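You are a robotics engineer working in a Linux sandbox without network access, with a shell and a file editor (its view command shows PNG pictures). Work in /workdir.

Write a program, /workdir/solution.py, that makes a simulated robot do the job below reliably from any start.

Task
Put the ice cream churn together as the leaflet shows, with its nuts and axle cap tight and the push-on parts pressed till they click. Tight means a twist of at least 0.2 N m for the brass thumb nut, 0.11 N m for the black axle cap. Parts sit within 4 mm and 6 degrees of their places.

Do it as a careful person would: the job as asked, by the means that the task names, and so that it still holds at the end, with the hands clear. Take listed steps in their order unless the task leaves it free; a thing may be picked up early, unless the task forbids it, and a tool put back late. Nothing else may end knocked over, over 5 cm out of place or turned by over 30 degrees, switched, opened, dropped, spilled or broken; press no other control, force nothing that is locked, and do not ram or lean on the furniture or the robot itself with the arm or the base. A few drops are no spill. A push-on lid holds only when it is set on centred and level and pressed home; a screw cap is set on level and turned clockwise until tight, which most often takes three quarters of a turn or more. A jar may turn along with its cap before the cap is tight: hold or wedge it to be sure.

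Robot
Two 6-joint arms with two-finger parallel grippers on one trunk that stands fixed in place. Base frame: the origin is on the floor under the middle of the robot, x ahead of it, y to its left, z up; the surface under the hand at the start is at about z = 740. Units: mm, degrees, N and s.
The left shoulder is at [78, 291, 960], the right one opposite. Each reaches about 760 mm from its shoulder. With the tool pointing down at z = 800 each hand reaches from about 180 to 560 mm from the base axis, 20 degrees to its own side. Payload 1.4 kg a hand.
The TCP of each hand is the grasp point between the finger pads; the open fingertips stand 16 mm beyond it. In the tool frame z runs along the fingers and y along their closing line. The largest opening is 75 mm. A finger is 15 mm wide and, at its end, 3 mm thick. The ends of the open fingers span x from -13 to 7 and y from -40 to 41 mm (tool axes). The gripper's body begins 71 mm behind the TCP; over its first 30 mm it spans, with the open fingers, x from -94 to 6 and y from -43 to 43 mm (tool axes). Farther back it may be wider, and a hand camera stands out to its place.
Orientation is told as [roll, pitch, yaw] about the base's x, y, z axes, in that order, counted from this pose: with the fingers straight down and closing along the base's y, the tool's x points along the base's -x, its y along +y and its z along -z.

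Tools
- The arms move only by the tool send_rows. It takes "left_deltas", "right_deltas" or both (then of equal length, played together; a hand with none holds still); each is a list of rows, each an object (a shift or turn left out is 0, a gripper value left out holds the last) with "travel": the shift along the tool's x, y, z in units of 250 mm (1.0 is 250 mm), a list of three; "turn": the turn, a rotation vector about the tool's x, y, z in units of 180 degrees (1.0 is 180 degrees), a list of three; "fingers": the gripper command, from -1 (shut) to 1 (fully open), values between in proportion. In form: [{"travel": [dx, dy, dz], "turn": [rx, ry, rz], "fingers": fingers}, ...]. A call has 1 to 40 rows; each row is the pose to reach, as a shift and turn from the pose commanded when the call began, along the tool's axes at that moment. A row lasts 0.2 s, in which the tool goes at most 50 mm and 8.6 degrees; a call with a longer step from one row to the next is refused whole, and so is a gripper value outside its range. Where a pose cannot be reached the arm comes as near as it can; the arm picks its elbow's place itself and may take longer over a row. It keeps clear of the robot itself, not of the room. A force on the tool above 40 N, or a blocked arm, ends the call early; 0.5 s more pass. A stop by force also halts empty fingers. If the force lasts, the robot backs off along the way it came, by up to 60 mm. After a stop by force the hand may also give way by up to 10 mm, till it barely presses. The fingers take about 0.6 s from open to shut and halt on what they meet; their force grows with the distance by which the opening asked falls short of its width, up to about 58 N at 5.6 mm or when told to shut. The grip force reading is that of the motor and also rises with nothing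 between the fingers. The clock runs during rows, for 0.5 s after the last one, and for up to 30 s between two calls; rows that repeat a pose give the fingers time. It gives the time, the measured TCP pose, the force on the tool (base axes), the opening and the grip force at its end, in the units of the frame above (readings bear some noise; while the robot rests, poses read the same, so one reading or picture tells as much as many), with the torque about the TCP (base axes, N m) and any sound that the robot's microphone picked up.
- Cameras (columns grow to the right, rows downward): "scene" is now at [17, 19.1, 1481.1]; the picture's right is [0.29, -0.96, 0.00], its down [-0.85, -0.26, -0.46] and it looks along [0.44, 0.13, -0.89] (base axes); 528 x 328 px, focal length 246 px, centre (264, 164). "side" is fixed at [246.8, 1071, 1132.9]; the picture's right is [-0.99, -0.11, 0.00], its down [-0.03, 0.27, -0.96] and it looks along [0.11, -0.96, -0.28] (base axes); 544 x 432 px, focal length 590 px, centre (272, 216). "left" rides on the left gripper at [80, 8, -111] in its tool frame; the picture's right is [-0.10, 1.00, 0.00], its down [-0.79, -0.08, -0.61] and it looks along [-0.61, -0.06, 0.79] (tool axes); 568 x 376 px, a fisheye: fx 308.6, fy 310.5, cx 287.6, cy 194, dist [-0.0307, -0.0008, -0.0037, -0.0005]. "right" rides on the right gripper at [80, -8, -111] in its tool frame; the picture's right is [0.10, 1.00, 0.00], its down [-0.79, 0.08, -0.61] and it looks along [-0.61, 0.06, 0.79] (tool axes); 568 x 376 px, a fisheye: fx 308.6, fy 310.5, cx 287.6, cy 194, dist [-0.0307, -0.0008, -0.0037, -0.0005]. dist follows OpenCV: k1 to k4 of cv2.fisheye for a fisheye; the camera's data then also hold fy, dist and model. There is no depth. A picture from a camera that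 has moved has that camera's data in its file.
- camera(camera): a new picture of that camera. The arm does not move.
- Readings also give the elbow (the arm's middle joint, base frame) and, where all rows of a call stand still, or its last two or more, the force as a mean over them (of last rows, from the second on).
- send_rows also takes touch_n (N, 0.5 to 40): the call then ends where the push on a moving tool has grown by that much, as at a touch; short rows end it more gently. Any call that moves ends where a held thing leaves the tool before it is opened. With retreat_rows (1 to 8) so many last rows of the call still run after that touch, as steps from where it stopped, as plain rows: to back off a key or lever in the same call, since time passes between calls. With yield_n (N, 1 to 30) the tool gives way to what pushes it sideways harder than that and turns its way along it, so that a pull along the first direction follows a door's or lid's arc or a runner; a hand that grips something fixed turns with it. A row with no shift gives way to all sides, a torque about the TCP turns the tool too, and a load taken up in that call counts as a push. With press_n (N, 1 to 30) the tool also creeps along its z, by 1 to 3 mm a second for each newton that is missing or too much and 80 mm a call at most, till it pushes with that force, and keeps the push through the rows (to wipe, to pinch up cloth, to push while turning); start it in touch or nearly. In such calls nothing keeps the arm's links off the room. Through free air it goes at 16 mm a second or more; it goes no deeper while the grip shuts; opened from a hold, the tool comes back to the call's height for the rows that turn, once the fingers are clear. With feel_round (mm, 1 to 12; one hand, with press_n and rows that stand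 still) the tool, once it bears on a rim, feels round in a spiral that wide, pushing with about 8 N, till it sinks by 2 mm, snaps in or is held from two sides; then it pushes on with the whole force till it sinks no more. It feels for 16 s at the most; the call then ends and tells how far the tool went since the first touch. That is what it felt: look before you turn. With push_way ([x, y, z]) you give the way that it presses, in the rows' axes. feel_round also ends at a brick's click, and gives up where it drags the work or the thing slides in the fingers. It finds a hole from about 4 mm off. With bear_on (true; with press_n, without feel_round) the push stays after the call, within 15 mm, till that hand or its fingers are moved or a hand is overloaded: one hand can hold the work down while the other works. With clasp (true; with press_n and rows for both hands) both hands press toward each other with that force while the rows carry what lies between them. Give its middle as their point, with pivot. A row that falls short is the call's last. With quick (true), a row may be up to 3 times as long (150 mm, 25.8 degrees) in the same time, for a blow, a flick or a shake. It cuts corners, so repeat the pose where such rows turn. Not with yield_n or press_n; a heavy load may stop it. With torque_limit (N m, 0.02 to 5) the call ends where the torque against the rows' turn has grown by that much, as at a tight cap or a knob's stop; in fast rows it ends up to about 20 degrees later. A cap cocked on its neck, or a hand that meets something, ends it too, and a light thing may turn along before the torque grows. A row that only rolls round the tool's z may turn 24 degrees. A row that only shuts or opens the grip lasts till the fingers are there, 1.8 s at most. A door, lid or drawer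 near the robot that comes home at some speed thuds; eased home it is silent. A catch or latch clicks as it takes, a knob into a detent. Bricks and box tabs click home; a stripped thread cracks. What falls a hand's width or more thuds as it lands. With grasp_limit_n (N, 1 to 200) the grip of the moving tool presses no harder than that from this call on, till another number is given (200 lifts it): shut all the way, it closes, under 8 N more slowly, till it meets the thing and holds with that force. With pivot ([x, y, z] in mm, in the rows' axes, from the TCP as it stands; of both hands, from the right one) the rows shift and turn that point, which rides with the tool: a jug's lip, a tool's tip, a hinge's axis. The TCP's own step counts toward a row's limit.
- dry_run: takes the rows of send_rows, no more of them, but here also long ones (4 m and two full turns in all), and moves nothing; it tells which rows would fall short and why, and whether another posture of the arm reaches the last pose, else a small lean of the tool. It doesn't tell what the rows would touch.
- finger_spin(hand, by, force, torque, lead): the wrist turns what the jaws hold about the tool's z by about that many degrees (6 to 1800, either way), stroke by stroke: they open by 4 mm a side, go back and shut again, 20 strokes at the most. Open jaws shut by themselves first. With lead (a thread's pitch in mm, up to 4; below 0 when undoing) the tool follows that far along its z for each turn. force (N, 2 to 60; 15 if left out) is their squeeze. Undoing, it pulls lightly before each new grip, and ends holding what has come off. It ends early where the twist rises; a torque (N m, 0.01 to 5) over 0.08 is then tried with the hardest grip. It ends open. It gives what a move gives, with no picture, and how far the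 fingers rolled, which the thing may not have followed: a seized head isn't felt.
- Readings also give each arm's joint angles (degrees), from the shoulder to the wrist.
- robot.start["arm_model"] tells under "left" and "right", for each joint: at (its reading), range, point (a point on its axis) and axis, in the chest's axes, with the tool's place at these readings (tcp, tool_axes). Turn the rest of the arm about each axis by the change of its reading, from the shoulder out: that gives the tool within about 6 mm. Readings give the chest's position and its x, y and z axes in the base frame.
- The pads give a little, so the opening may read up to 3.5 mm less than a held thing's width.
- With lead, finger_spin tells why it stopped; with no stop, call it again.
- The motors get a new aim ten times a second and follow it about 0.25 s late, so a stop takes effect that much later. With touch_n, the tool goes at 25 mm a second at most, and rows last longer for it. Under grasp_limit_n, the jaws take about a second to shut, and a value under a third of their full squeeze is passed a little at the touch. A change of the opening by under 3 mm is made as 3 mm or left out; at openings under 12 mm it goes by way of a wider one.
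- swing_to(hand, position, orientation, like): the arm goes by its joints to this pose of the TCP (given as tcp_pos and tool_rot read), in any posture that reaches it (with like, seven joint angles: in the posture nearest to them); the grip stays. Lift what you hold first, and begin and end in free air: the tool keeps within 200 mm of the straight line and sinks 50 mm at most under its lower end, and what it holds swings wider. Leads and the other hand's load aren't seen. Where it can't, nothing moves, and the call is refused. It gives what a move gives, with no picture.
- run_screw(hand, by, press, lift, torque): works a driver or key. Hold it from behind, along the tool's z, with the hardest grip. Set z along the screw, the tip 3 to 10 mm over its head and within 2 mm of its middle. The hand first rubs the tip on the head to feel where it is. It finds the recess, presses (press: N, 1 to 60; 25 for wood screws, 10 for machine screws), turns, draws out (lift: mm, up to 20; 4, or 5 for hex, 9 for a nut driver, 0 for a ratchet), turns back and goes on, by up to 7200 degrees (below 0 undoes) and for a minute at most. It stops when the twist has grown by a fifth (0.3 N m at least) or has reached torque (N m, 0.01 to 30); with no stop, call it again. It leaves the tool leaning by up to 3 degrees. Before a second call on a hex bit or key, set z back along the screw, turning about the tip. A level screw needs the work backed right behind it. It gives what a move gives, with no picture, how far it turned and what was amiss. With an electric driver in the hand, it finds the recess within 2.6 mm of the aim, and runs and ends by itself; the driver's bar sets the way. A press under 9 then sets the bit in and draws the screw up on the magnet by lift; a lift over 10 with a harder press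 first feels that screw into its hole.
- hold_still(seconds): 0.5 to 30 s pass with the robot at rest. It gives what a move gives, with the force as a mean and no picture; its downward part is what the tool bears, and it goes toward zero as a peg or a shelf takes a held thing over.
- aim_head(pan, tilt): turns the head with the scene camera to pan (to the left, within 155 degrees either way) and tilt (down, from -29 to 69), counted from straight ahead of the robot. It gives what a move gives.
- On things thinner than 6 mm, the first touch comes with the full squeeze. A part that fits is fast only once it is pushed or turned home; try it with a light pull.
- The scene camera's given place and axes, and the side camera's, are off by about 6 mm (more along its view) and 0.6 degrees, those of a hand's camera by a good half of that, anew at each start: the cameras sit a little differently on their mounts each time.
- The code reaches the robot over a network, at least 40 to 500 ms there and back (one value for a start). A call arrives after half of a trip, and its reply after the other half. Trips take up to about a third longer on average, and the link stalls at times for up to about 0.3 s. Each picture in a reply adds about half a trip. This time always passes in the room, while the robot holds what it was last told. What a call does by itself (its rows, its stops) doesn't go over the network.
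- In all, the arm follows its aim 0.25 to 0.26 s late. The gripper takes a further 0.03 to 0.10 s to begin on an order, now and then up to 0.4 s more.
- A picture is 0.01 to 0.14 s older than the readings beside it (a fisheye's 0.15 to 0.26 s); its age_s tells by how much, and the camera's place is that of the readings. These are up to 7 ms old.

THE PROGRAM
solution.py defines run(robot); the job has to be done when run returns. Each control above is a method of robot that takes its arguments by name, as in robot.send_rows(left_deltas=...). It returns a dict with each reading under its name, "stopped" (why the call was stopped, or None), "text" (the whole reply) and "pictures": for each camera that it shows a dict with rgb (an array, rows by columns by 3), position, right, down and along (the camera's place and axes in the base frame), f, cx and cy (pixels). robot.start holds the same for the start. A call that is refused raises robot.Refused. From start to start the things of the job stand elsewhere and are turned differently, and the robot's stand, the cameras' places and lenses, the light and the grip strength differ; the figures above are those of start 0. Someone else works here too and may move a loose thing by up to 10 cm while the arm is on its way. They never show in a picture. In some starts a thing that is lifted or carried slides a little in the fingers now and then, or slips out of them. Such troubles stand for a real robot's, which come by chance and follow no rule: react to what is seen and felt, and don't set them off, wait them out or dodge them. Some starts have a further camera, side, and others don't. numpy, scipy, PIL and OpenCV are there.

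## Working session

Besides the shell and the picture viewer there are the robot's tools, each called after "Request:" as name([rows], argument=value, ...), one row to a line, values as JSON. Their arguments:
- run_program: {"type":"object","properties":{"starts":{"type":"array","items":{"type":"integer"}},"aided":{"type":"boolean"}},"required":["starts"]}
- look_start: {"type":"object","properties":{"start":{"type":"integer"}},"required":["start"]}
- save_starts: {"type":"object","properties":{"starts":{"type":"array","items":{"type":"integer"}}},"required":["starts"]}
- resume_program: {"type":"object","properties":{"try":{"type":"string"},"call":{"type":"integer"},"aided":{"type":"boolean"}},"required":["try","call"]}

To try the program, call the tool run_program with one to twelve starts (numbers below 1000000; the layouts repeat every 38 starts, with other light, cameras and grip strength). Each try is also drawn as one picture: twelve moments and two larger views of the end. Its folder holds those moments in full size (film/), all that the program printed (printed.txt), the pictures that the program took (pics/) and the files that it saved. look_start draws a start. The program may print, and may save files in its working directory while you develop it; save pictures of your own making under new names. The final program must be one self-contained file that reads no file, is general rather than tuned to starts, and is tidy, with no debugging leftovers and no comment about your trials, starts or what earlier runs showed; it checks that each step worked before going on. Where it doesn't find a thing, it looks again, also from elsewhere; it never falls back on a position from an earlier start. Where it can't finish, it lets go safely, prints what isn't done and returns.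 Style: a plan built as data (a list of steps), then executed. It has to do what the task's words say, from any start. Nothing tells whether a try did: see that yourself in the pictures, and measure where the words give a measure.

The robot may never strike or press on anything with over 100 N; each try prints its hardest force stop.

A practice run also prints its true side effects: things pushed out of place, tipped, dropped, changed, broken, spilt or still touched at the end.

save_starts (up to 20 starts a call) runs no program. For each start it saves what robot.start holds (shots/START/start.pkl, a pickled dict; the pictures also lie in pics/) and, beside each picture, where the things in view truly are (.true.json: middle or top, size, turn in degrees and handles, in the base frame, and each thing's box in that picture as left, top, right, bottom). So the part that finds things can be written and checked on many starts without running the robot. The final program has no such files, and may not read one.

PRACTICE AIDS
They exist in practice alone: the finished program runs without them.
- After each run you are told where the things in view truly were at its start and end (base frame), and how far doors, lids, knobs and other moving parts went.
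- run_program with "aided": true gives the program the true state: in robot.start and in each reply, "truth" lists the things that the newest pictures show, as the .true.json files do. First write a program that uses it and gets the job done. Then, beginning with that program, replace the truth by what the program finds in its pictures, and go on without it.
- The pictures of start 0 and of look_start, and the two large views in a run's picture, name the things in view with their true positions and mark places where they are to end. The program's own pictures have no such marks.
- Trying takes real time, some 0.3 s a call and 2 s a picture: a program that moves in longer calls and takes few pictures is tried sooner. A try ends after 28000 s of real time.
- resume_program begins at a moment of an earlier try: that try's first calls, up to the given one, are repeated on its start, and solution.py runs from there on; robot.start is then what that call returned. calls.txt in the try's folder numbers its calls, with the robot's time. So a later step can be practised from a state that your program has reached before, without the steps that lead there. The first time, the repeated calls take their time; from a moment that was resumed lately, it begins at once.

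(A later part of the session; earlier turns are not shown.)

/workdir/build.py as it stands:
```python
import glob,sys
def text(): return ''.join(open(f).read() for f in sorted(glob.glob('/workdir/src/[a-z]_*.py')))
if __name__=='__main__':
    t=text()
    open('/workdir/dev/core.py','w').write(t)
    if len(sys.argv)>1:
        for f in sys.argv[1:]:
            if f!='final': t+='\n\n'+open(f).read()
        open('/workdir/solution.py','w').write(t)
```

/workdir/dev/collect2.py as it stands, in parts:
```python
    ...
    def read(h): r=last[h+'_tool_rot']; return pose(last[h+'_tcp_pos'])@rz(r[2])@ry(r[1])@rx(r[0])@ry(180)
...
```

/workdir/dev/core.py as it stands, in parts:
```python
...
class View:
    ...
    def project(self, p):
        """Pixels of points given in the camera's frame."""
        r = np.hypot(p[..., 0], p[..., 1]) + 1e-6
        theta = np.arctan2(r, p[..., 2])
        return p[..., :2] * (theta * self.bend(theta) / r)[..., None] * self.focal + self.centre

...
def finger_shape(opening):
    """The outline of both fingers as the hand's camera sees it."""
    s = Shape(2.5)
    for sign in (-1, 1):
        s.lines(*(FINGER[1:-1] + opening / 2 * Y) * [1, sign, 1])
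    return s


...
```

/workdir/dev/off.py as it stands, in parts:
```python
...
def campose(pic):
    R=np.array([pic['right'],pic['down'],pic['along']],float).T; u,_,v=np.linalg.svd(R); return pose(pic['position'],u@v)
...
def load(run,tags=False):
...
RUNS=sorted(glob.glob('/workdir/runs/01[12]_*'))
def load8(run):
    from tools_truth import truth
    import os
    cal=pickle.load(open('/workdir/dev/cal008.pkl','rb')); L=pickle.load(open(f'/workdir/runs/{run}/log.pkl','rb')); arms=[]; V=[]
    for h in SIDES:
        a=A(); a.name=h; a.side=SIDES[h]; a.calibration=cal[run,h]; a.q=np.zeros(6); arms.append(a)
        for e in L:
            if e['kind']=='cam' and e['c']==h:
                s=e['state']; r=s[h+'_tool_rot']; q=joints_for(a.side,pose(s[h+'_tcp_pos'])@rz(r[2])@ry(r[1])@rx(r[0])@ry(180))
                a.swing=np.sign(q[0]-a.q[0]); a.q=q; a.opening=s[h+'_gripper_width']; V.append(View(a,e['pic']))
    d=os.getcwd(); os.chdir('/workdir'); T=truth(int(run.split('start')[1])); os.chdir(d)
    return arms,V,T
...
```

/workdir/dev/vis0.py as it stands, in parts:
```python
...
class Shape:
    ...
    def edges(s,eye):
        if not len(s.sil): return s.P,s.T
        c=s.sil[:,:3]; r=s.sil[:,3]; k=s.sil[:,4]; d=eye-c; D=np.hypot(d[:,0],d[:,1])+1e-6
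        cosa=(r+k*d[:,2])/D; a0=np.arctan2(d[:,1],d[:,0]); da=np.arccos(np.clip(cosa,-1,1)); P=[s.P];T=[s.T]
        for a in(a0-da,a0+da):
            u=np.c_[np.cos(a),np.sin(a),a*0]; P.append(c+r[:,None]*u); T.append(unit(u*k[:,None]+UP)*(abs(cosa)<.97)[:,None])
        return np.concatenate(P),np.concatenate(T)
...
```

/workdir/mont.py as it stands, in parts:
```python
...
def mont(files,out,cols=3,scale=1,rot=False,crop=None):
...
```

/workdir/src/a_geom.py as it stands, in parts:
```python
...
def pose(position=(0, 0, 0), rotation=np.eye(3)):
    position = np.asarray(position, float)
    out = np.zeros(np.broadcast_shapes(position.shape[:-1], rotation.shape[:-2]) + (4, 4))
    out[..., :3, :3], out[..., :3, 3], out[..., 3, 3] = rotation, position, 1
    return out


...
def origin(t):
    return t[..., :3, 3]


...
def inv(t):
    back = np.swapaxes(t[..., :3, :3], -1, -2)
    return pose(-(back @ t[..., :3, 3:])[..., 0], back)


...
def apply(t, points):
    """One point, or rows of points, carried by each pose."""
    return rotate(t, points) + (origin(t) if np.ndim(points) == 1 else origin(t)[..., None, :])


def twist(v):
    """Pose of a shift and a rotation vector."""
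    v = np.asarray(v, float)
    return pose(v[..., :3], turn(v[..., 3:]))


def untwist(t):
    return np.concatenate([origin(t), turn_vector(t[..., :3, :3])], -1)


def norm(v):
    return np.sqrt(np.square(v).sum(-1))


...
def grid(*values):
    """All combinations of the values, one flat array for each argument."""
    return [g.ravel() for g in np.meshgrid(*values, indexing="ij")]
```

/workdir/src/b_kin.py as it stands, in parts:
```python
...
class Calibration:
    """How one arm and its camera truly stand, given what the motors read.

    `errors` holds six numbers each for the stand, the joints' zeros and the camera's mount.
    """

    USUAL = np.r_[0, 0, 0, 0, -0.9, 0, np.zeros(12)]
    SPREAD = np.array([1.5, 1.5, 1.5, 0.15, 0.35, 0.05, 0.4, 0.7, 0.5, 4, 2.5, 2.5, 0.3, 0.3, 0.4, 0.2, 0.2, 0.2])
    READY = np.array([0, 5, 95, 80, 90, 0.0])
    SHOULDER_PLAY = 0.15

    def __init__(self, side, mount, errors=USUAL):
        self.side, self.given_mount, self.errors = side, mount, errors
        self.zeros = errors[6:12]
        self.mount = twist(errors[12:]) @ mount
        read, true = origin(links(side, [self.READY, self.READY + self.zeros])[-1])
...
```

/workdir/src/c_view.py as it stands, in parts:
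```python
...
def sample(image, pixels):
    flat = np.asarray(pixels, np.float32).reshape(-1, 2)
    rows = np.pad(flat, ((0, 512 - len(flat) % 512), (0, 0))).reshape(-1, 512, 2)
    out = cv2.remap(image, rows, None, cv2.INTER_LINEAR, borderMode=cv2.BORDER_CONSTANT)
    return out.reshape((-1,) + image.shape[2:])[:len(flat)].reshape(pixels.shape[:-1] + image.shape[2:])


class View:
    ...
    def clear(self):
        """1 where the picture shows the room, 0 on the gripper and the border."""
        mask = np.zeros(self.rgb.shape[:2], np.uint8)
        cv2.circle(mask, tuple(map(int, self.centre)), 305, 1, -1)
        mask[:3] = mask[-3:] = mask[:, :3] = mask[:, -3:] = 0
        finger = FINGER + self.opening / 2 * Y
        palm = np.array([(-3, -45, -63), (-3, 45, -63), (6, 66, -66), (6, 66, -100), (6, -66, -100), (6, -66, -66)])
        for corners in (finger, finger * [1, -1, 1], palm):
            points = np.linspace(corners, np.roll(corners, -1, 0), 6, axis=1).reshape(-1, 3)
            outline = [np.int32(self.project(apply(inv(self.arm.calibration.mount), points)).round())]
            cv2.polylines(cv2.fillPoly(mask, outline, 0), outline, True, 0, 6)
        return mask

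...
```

View /workdir/v/a.png

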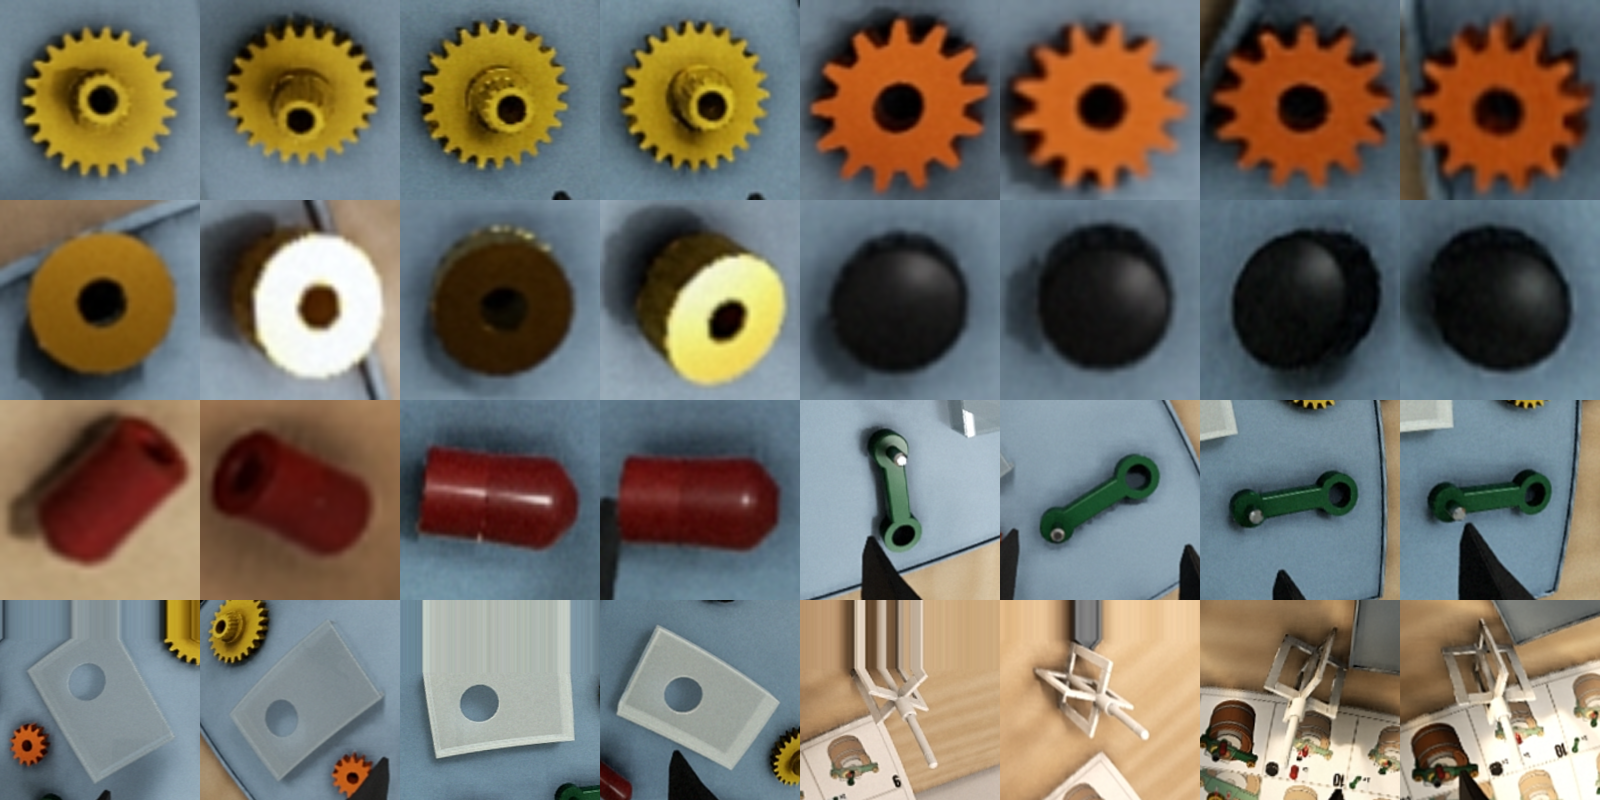

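View /workdir/v/b.png

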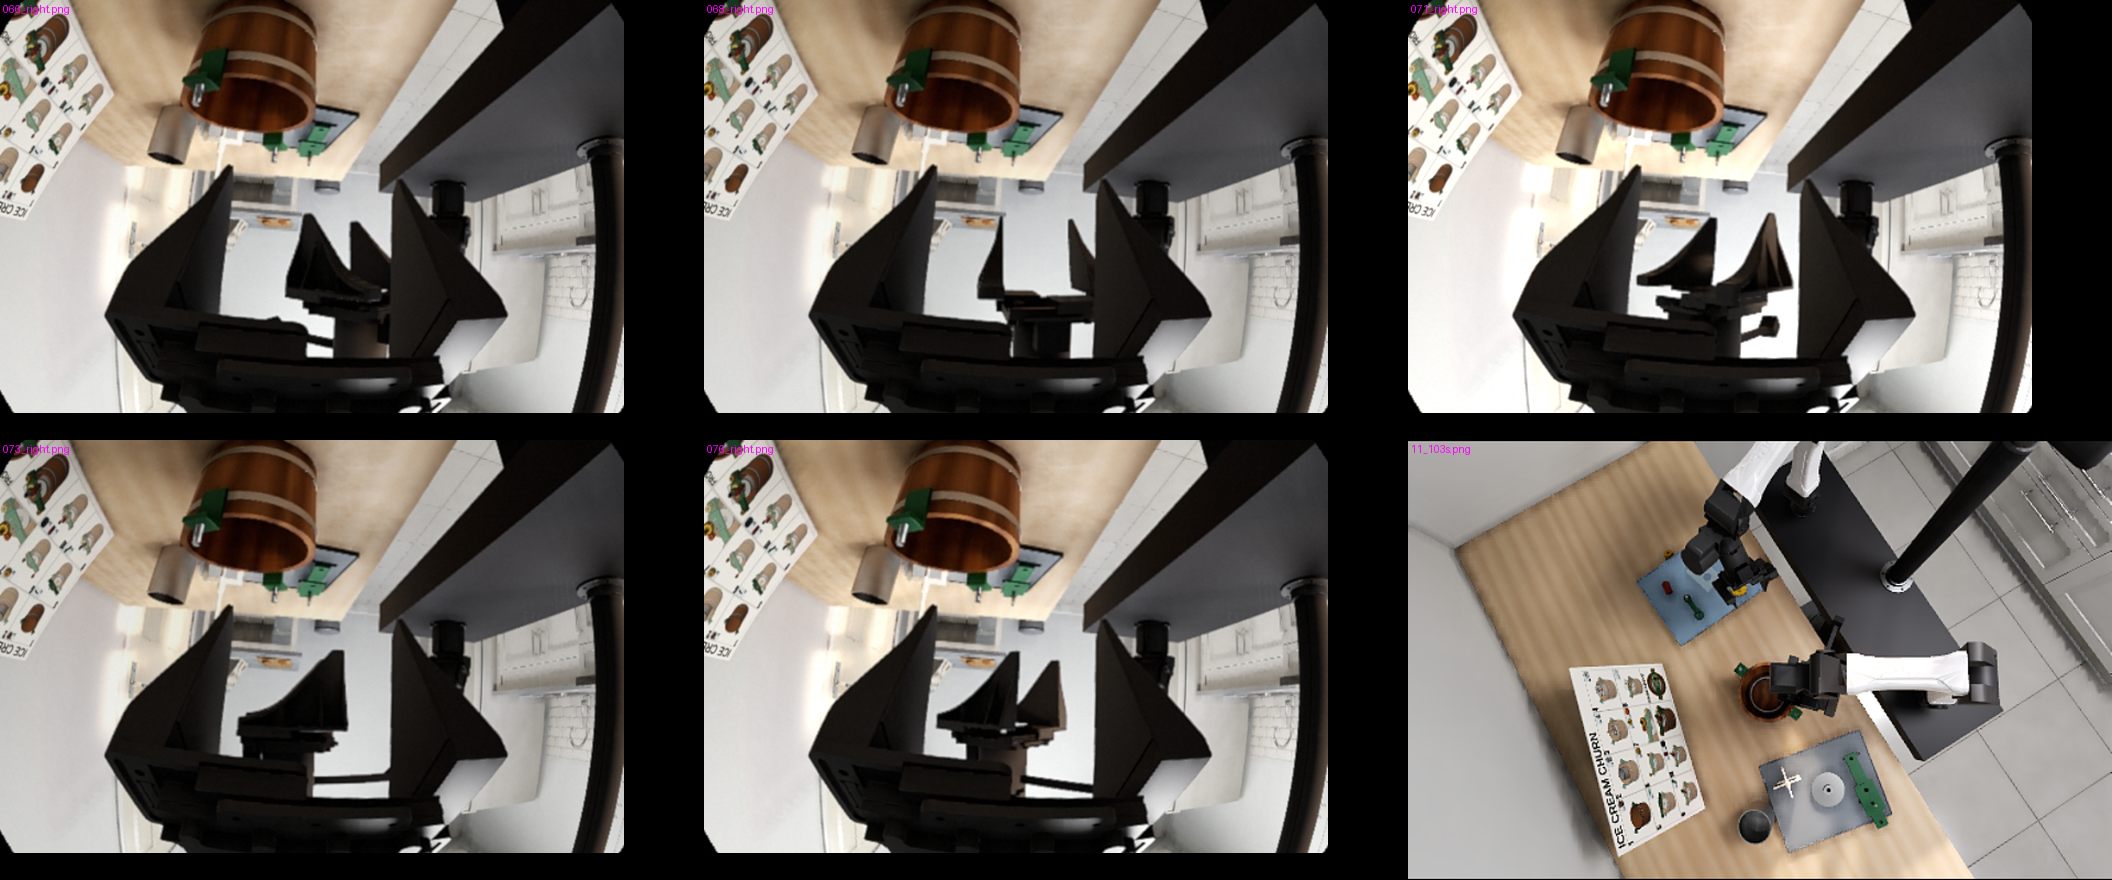

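```bash
cd /workdir && sed -i 's/\[steps\[best\] + shift/[steps[best[1]] + shift/' src/e_fit.py && python3 build.py && cd dev && python3 t12.py 2>&1 | tail -15 && python3 -W ignore t11.py
```

```text
39 0.16 [1.99 2.51 1.87] 0.11 [ 3.13 -0.33 -3.82] 3628 0.67 0.2 4.4
41 0.18 [2.15 2.33 2.99] 0.15 [ 0.39 -0.25 -4.16] 3264 0.56 0.1 2.9
43 0.44 [-0.92  0.31  4.88] 0.1 [-1.23  1.35 -2.59] 3828 0.63 0.1 2.9
45 0.23 [-0.49  4.1   1.22] 0.18 [ 4.48 -0.43 -3.88] 4625 0.67 0.1 3.0
47 0.17 [-1.17 -1.66  3.11] 0.19 [ 2.92  0.35 -1.97] 2312 0.45 0.1 2.7
49 0.32 [-0.8  -0.75  2.92] 0.17 [ 6.34  0.04 -2.25] 3386 0.54 0.2 3.5
51 0.11 [ 6.42 -0.3  -2.63] 0.34 [ 3.44 -2.47 -1.39] 3351 0.53 0.1 2.7
38 0.15 [ 1.4  -5.35 -0.75] 0.18 [-0.66  0.71 -0.81] 3435 0.66 0.2 3.0
40 0.15 [-0.74 -2.28  0.47] 0.18 [-7.05 -2.81  5.36] 2782 0.51 0.1 2.6
42 0.16 [-0.15  5.56 -1.27] 0.08 [ 1.68 -1.73 -2.55] 2985 0.42 0.1 3.0
44 0.19 [-0.1   2.84 -1.8 ] 0.34 [ 1.54  0.31 -3.6 ] 4132 0.68 0.2 3.2
46 0.25 [-6.2   1.6   5.89] 0.29 [ 0.99 -3.55  1.35] 3132 0.56 0.1 2.9
48 0.21 [ 4.05  2.8  -3.67] 0.27 [-1.85 -2.33  5.69] 3370 0.53 0.1 3.4
50 0.25 [-2.98  2.73  6.22] 0.24 [ 0.89 -2.1  -3.41] 3182 0.53 0.2 4.0
pail [[0.24, 0.51, 0.69], [-0.76, -0.53, -0.35], [3.37, 4.08, 4.45]]
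can [[-0.11, -0.03, 0.05], [-0.04, 0.04, 0.11], [3.79, 4.51, 4.8]]
dasher [[-0.01, 0.02, 0.06], [-0.08, -0.04, 0.0], [4.95, 5.21, 5.41]]
lid [[-0.05, -0.01, 0.02], [-0.01, 0.01, 0.05], [4.89, 5.06, 5.25]]
bridge [[-0.78, -0.58, -0.36], [-0.43, -0.29, -0.17], [4.61, 4.88, 5.13]]
large gear [[0.13, 0.17, 0.22], [-1.49, -1.35, -1.09], [4.85, 5.06, 5.24]]
nut [[0.22, 0.31, 0.37], [-1.37, -1.2, -0.86], [4.0, 4.52, 4.75]]
small gear [[0.59, 0.68, 0.77], [-0.97, -0.88, -0.76], [4.32, 4.59, 4.76]]
cover [[-0.14, -0.12, -0.08], [0.04, 0.06, 0.1], [5.02, 5.11, 5.2]]
crank [[-0.89, -0.79, -0.49], [-0.45, -0.34, -0.07], [3.93, 4.27, 4.59]]
cap [[-0.18, -0.07, 0.0], [0.03, 0.08, 0.15], [3.22, 3.5, 3.98]]
grip [[0.93, 1.06, 1.14], [-0.12, -0.06, 0.0], [3.53, 3.76, 4.03]]
grey can board [[-0.12, -0.06, -0.01], [0.01, 0.05, 0.1], [4.66, 4.98, 5.21]]
blue gear board [[-0.21, -0.16, -0.11], [0.05, 0.09, 0.13], [4.89, 5.11, 5.24]]
table [[0.1, 0.15, 0.19], [-0.28, -0.24, -0.18], [4.81, 5.02, 5.19]]
```

View /workdir/v/a.png

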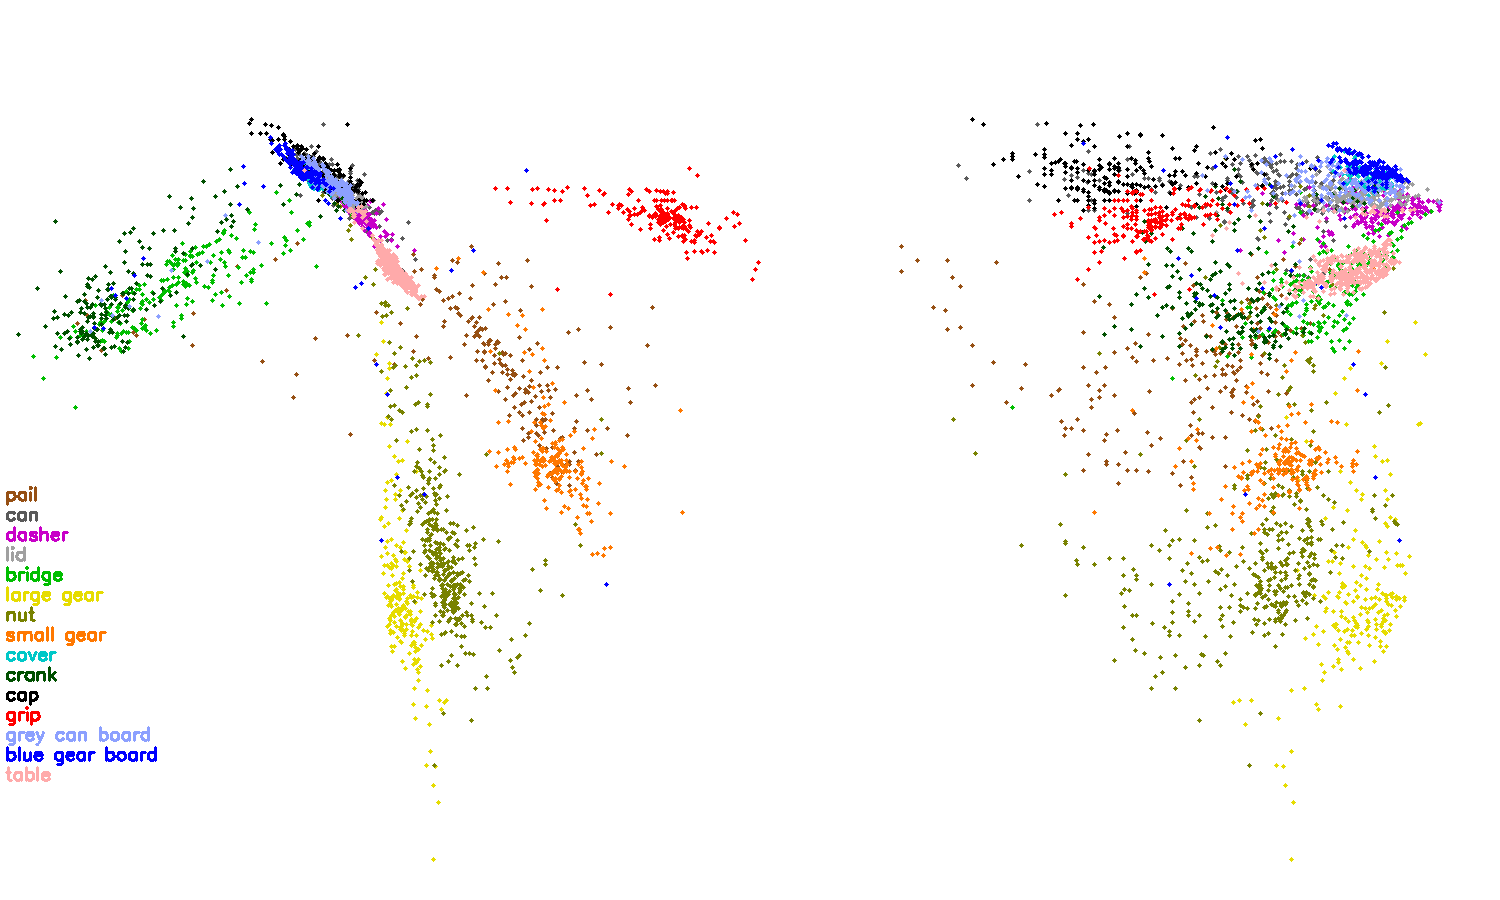

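View /workdir/v/b.png

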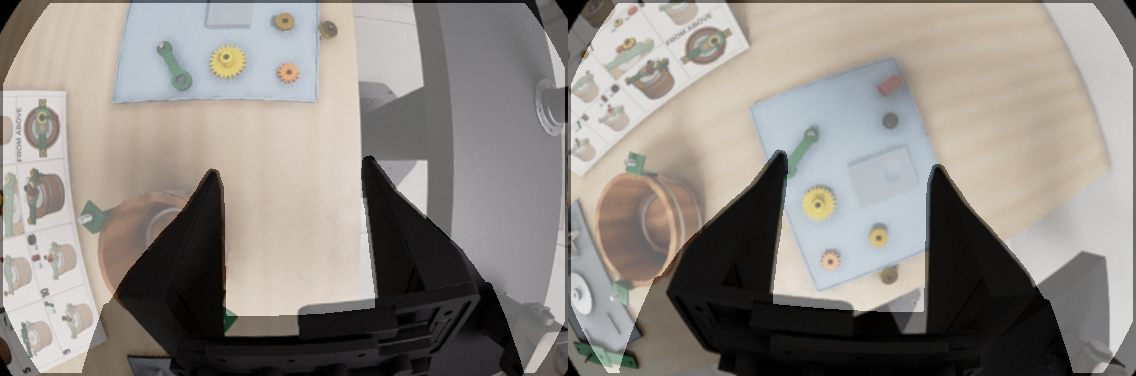

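```bash
cd /workdir/dev && cat >> off.py <<'E'
def dots(v,uv,box=None,k=2.5,col=(255,0,255),gamma=1,im=None):
    l,t,r,b=box or (0,0,568,376)
    if im is None: im=cv2.resize((255*(v.rgb[t:b,l:r]/255)**gamma).astype(np.uint8),None,fx=k,fy=k,interpolation=cv2.INTER_CUBIC)
    for p in (uv-[l,t]+.5)*k-.5: cv2.circle(im,tuple((p*16).round().astype(int)),10,col,-1,cv2.LINE_AA,4)
    return im
E
cat > t13.py <<'E'
from off import *
ims=[]
for s,i in ((50,1),(43,1),(51,11),(42,11)):
    arms,V,T=loadc(RUNS[s-38]); v=V[i]
    ims.append(dots(v,v.project(apply(inv(v.arm.calibration.mount),finger_shape(75).edges[:,0])),(90,130,500,330),2,gamma=.6))
    print(v.focal,v.centre,v.dist)
mont(ims,'../v/a.png',2,1)
E
python3 t13.py
```

```text
[308.6 310.5] [287.6 194. ] [-0.0307, -0.0008, -0.0037, -0.0005]
[308.6 310.5] [287.6 194. ] [-0.0307, -0.0008, -0.0037, -0.0005]
[308.6 310.5] [287.6 194. ] [-0.0307, -0.0008, -0.0037, -0.0005]
[308.6 310.5] [287.6 194. ] [-0.0307, -0.0008, -0.0037, -0.0005]
```

View /workdir/v/a.png

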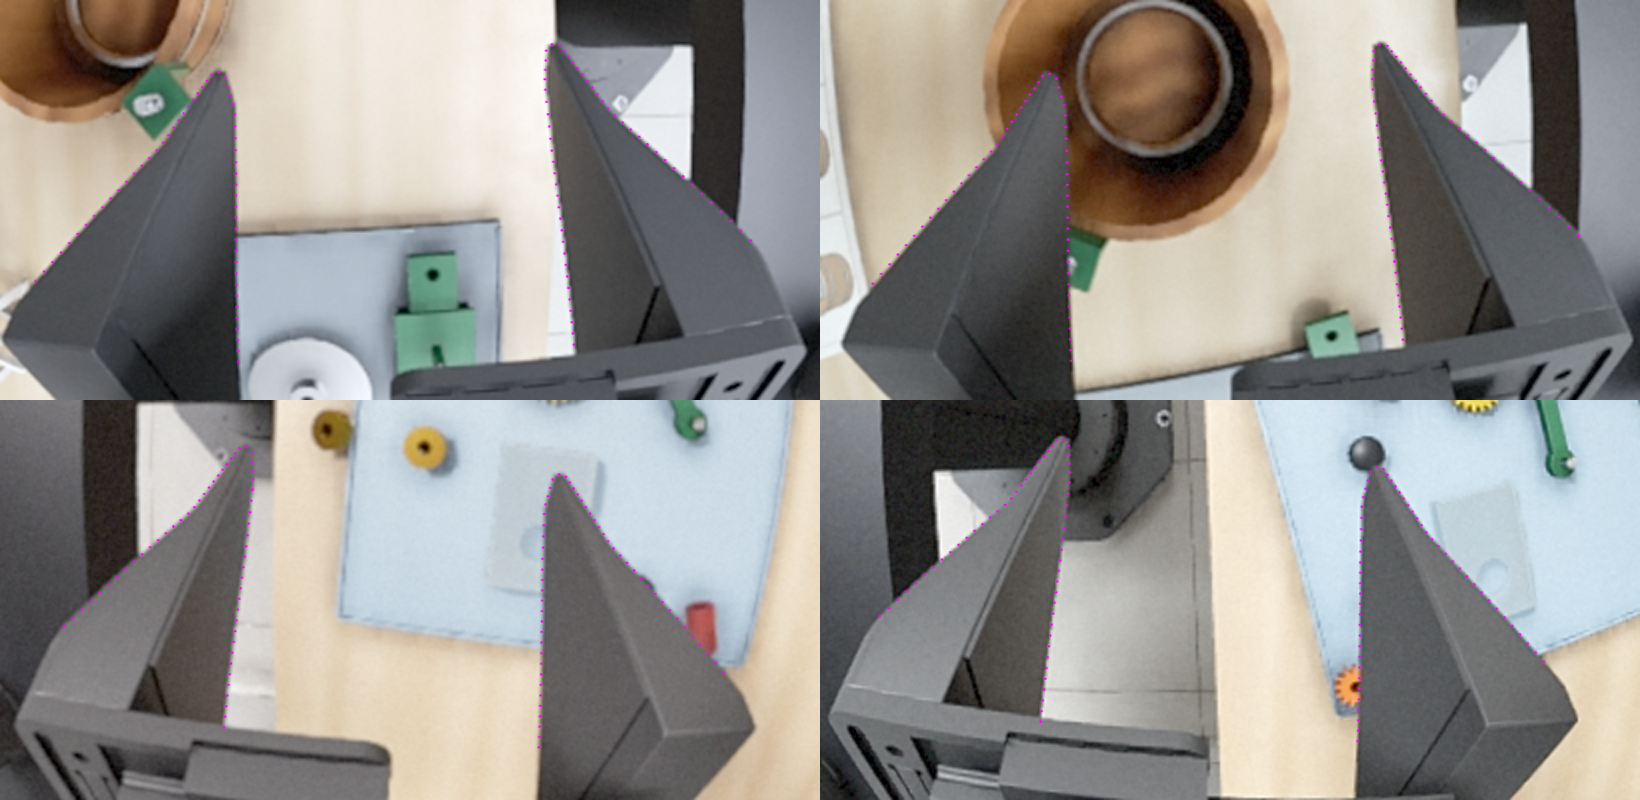

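```bash
cd /workdir/dev && cat > t14.py <<'E'
from off import *
def nom(s): return campose(dict(position=[80,8*s,-111],right=[-.1*s,1,0],down=[-.79,-.08*s,-.61],along=[-.61,-.06*s,.79]))
O={1:[],-1:[]}
for run in RUNS:
    arms,V,T=load(run)
    for a in arms:
        g=a.calibration.mount; views=[v for v in V if v.arm is a]; calibrate_mount(a,views); mount=a.calibration.mount
        points, directions = finger_shape(75).edges.transpose(1, 0, 2)
        for reach in (2,2,2,1.5,1.5):
            s,o,w=map(np.concatenate, zip(*[edge_terms(view, inv(mount), points, directions, reach, masked=False) for view in views]))
            mount=inv(twist(np.linalg.solve(s.T*w@s,s.T*w@o)))@mount
        O[a.side].append(np.r_[untwist(g@inv(nom(a.side))),untwist(mount@inv(nom(a.side))),origin(mount),np.median(abs(o))])
for s in O: print(np.array(O[s])); print(np.mean(O[s],0),'\n',np.std(O[s],0))
for k,c in pickle.load(open('cal008.pkl','rb')).items(): print(k,untwist(c.mount@inv(nom(c.side))))
E
python3 t14.py
```

```text
[[  -0.18   -0.37   -0.17    0.03    0.06   -0.18    1.21   -5.79   -0.92   -0.03    0.05   -0.3    81.15    1.74 -111.99    0.15]
 [  -0.1    -0.56   -0.13   -0.06   -0.07   -0.1     2.04    1.82    1.73   -0.14    0.18   -0.33   81.73    9.08 -109.54    0.13]
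 [   0.07   -0.72   -0.01    0.06    0.08   -0.15   -0.74   -2.72    0.42    0.46   -0.09    0.46   79.37    6.8  -110.38    0.13]
 [  -0.7    -0.37   -0.52    0.08   -0.09   -0.14    1.61    1.9     2.49   -0.05    0.21   -0.3    81.24    9.39 -108.82    0.14]
 [  -0.31   -0.43   -0.19    0.03   -0.01   -0.1    -0.36    5.01   -1.58   -0.39   -0.1    -0.44   79.88   11.64 -112.5     0.09]
 [  -0.82   -0.61   -0.53    0.11   -0.25   -0.07   -1.68    0.08    4.27   -0.35   -0.04    0.32   78.35    7.85 -106.73    0.1 ]
 [  -0.17   -0.63   -0.24   -0.     -0.08   -0.1    -0.29    2.2    -2.03    0.22   -0.1    -0.04   79.91   10.57 -112.86    0.15]
 [  -0.44   -0.7    -0.35    0.07   -0.01   -0.12   -0.9     3.37    0.84   -0.35   -0.15   -0.33   79.44   10.23 -109.99    0.12]
 [  -0.26   -0.77   -0.47    0.06   -0.15   -0.16   -6.24    0.86    5.45   -0.18    0.21   -0.27   73.39    8.14 -105.86    0.13]
 [  -0.19   -0.61   -0.32    0.09   -0.09   -0.11   -1.45   -2.3     2.77   -0.14   -0.32   -0.26   79.2     5.07 -107.8     0.15]
 [  -0.05   -0.63    0.04    0.11    0.02   -0.2     4.05    1.92   -3.69    0.19   -0.05   -0.54   84.22    9.52 -114.59    0.1 ]
 [  -0.08   -0.91   -0.36    0.18   -0.09   -0.09   -0.86   -1.49    2.48   -0.23   -0.15   -0.01   79.43    6.04 -108.35    0.12]
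 [  -0.12   -0.4    -0.43    0.06   -0.03   -0.05   -3.01    2.12    5.77    0.23    0.12   -0.3    76.81   10.15 -105.36    0.11]
 [  -0.31   -0.46   -0.23    0.02   -0.06   -0.05    6.09   -0.64   -2.85    0.15   -0.06    0.16   86.18    7.89 -113.74    0.11]]
[  -0.26   -0.58   -0.28    0.06   -0.06   -0.12   -0.04    0.45    1.08   -0.04   -0.02   -0.16   80.02    8.15 -109.89    0.12] 
 [0.24 0.16 0.17 0.05 0.08 0.04 2.89 2.71 2.9  0.25 0.15 0.28 2.93 2.5  2.83 0.02]
[[  -0.98    0.96   -0.76   -0.05   -0.19    0.05   -1.52    1.51   -1.47   -0.35    0.23   -0.3    77.98   -7.58 -112.74    0.11]
 [  -0.73    0.98   -0.79   -0.13   -0.11    0.21    2.42    0.51   -4.6    -0.3     0.04   -0.05   82.33   -8.14 -115.61    0.08]
 [  -0.93    1.07   -0.59   -0.14   -0.09    0.03   -8.13   -1.84    4.68    0.03   -0.43   -0.07   72.69   -9.87 -105.73    0.09]
 [  -0.59    0.48   -0.78   -0.03   -0.05    0.08   -0.22    0.18   -4.97    0.15   -0.12    0.04   80.03   -7.46 -115.82    0.08]
 [  -0.78    0.76   -0.34    0.03   -0.03    0.02    0.85   -1.06   -2.88   -0.08   -0.13   -0.16   81.07   -9.44 -113.69    0.08]
 [  -0.27    0.43   -0.62   -0.02    0.02    0.19   -1.56    1.54   -3.22   -0.34   -0.08   -0.31   78.56   -7.54 -114.05    0.07]
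 [  -0.49    0.71   -0.61   -0.01   -0.01    0.11    1.03    0.68   -4.23    0.16    0.1    -0.41   80.77   -7.6  -115.39    0.1 ]
 [  -0.49    0.62   -0.68   -0.05   -0.1     0.12    3.84    0.1    -4.58   -0.43   -0.59   -0.1    84.96   -8.86 -114.69    0.1 ]
 [  -0.7     0.88   -0.88   -0.03   -0.09    0.15    0.34   -2.85    0.43    0.24    0.12   -0.05   80.1   -10.44 -110.77    0.1 ]
 [  -0.41    0.6    -0.62   -0.13    0.01    0.13    2.32    0.96   -2.6    -0.3    -0.54    0.11   83.38   -7.46 -112.8     0.08]
 [  -0.96    0.66   -0.57   -0.05   -0.08   -0.     -2.6    -1.57    5.23   -0.24    0.4     0.07   76.64   -9.94 -106.29    0.11]
 [  -0.72    0.71   -0.37   -0.09    0.05    0.07    5.51    0.56   -2.55   -0.52   -0.13   -0.33   85.71   -8.92 -113.29    0.09]
 [  -0.59    0.66   -0.66   -0.1    -0.03    0.16    0.15   -1.8    -4.1    -0.07   -0.39   -0.41   80.84  -10.51 -114.54    0.11]
 [  -0.73    0.81   -0.62   -0.08    0.01    0.19    2.69   -1.97   -2.07    0.24   -0.04   -0.18   82.75   -9.75 -113.04    0.11]]
[  -0.67    0.74   -0.64   -0.06   -0.05    0.11    0.37   -0.36   -1.92   -0.13   -0.11   -0.15   80.56   -8.82 -112.75    0.09] 
 [0.2  0.18 0.14 0.05 0.06 0.06 3.18 1.39 3.13 0.25 0.28 0.17 3.28 1.13 3.04 0.01]
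('008_start5', 'left') [ 1.01  0.47  1.73 -0.05 -0.21 -0.09]
('008_start5', 'right') [-2.54  2.45  7.33 -0.21 -0.11  0.08]
('008_start2', 'left') [ 2.79 -0.17 -3.03 -0.04 -0.16 -0.14]
('008_start2', 'right') [-3.8  -3.15  0.74  0.09 -0.03  0.11]
('008_start24', 'left') [-1.99  0.04  0.08 -0.38 -0.18 -0.07]
('008_start24', 'right') [ 0.8  -2.21 -4.16  0.06  0.09  0.22]
```

```bash
cd /workdir && python3 - <<'E'
s=open('/workdir/src/e_fit.py').read()
s=s.replace('''    for reach in (24, 16, 10, 6, 4, 2, 2):''','''    for reach in (24, 16, 10, 6, 4, 2, 2, 1.5):''')
s=s.replace('''        slopes = slopes[:, :3]
        mount = pose(-np.linalg.solve(slopes.T * weights @ slopes, slopes.T * weights @ offsets)) @ mount
''','''        normal = slopes.T * weights @ slopes + np.diag([0, 0, 0, 50, 50, 50])
        mount = twist(-np.linalg.solve(normal, slopes.T * weights @ offsets)) @ mount
''')
open('/workdir/src/e_fit.py','w').write(s)
s=open('/workdir/src/c_view.py').read()
s=s.replace("305, 1, -1)","315, 1, -1)").replace("(-3, -45, -63), (-3, 45, -63), (6, 66, -66), (6, 66, -100), (6, -66, -100), (6, -66, -66)","(0, -45, -62), (0, 45, -62), (6, 66, -66), (-15, 66, -100), (-15, -66, -100), (6, -66, -66)")
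open('/workdir/src/c_view.py','w').write(s)
E
sed -i 's/0.4, 0.2, 0.2, 0.2\])/0.4, 0.15, 0.15, 0.15])/' src/b_kin.py; python3 build.py; cd dev; python3 t12.py >/dev/null; cat > t15.py <<'E'
from off import *
def f(run):
    arms,V,T=loadc(run); x,y=grid(np.arange(850,100,-4.),np.arange(800,-700,-4.)); P=np.c_[x,y,x*0+742]; o=[]
    for v in V:
        p=apply(inv(v.camera),P); uv=v.project(p); m=(sample(v.clear,uv)>0)&(norm(p)<600); o.append(np.where(m[:,None],sample(v.rgb,uv),np.nan))
    return np.nan_to_num(np.nanmedian(o,0)).astype(np.uint8).reshape(-1,375,3),(~np.isnan(np.array(o)[...,0])).sum(0).reshape(-1,375)
R=par(f,RUNS)
mont([r[0] for r in R]+[cv2.applyColorMap(np.uint8(np.minimum(R[0][1]*32,255)),cv2.COLORMAP_JET)[...,::-1]],'../v/a.png',4,1.2)
E
python3 -W ignore t15.py
```

```text
(no output)
```

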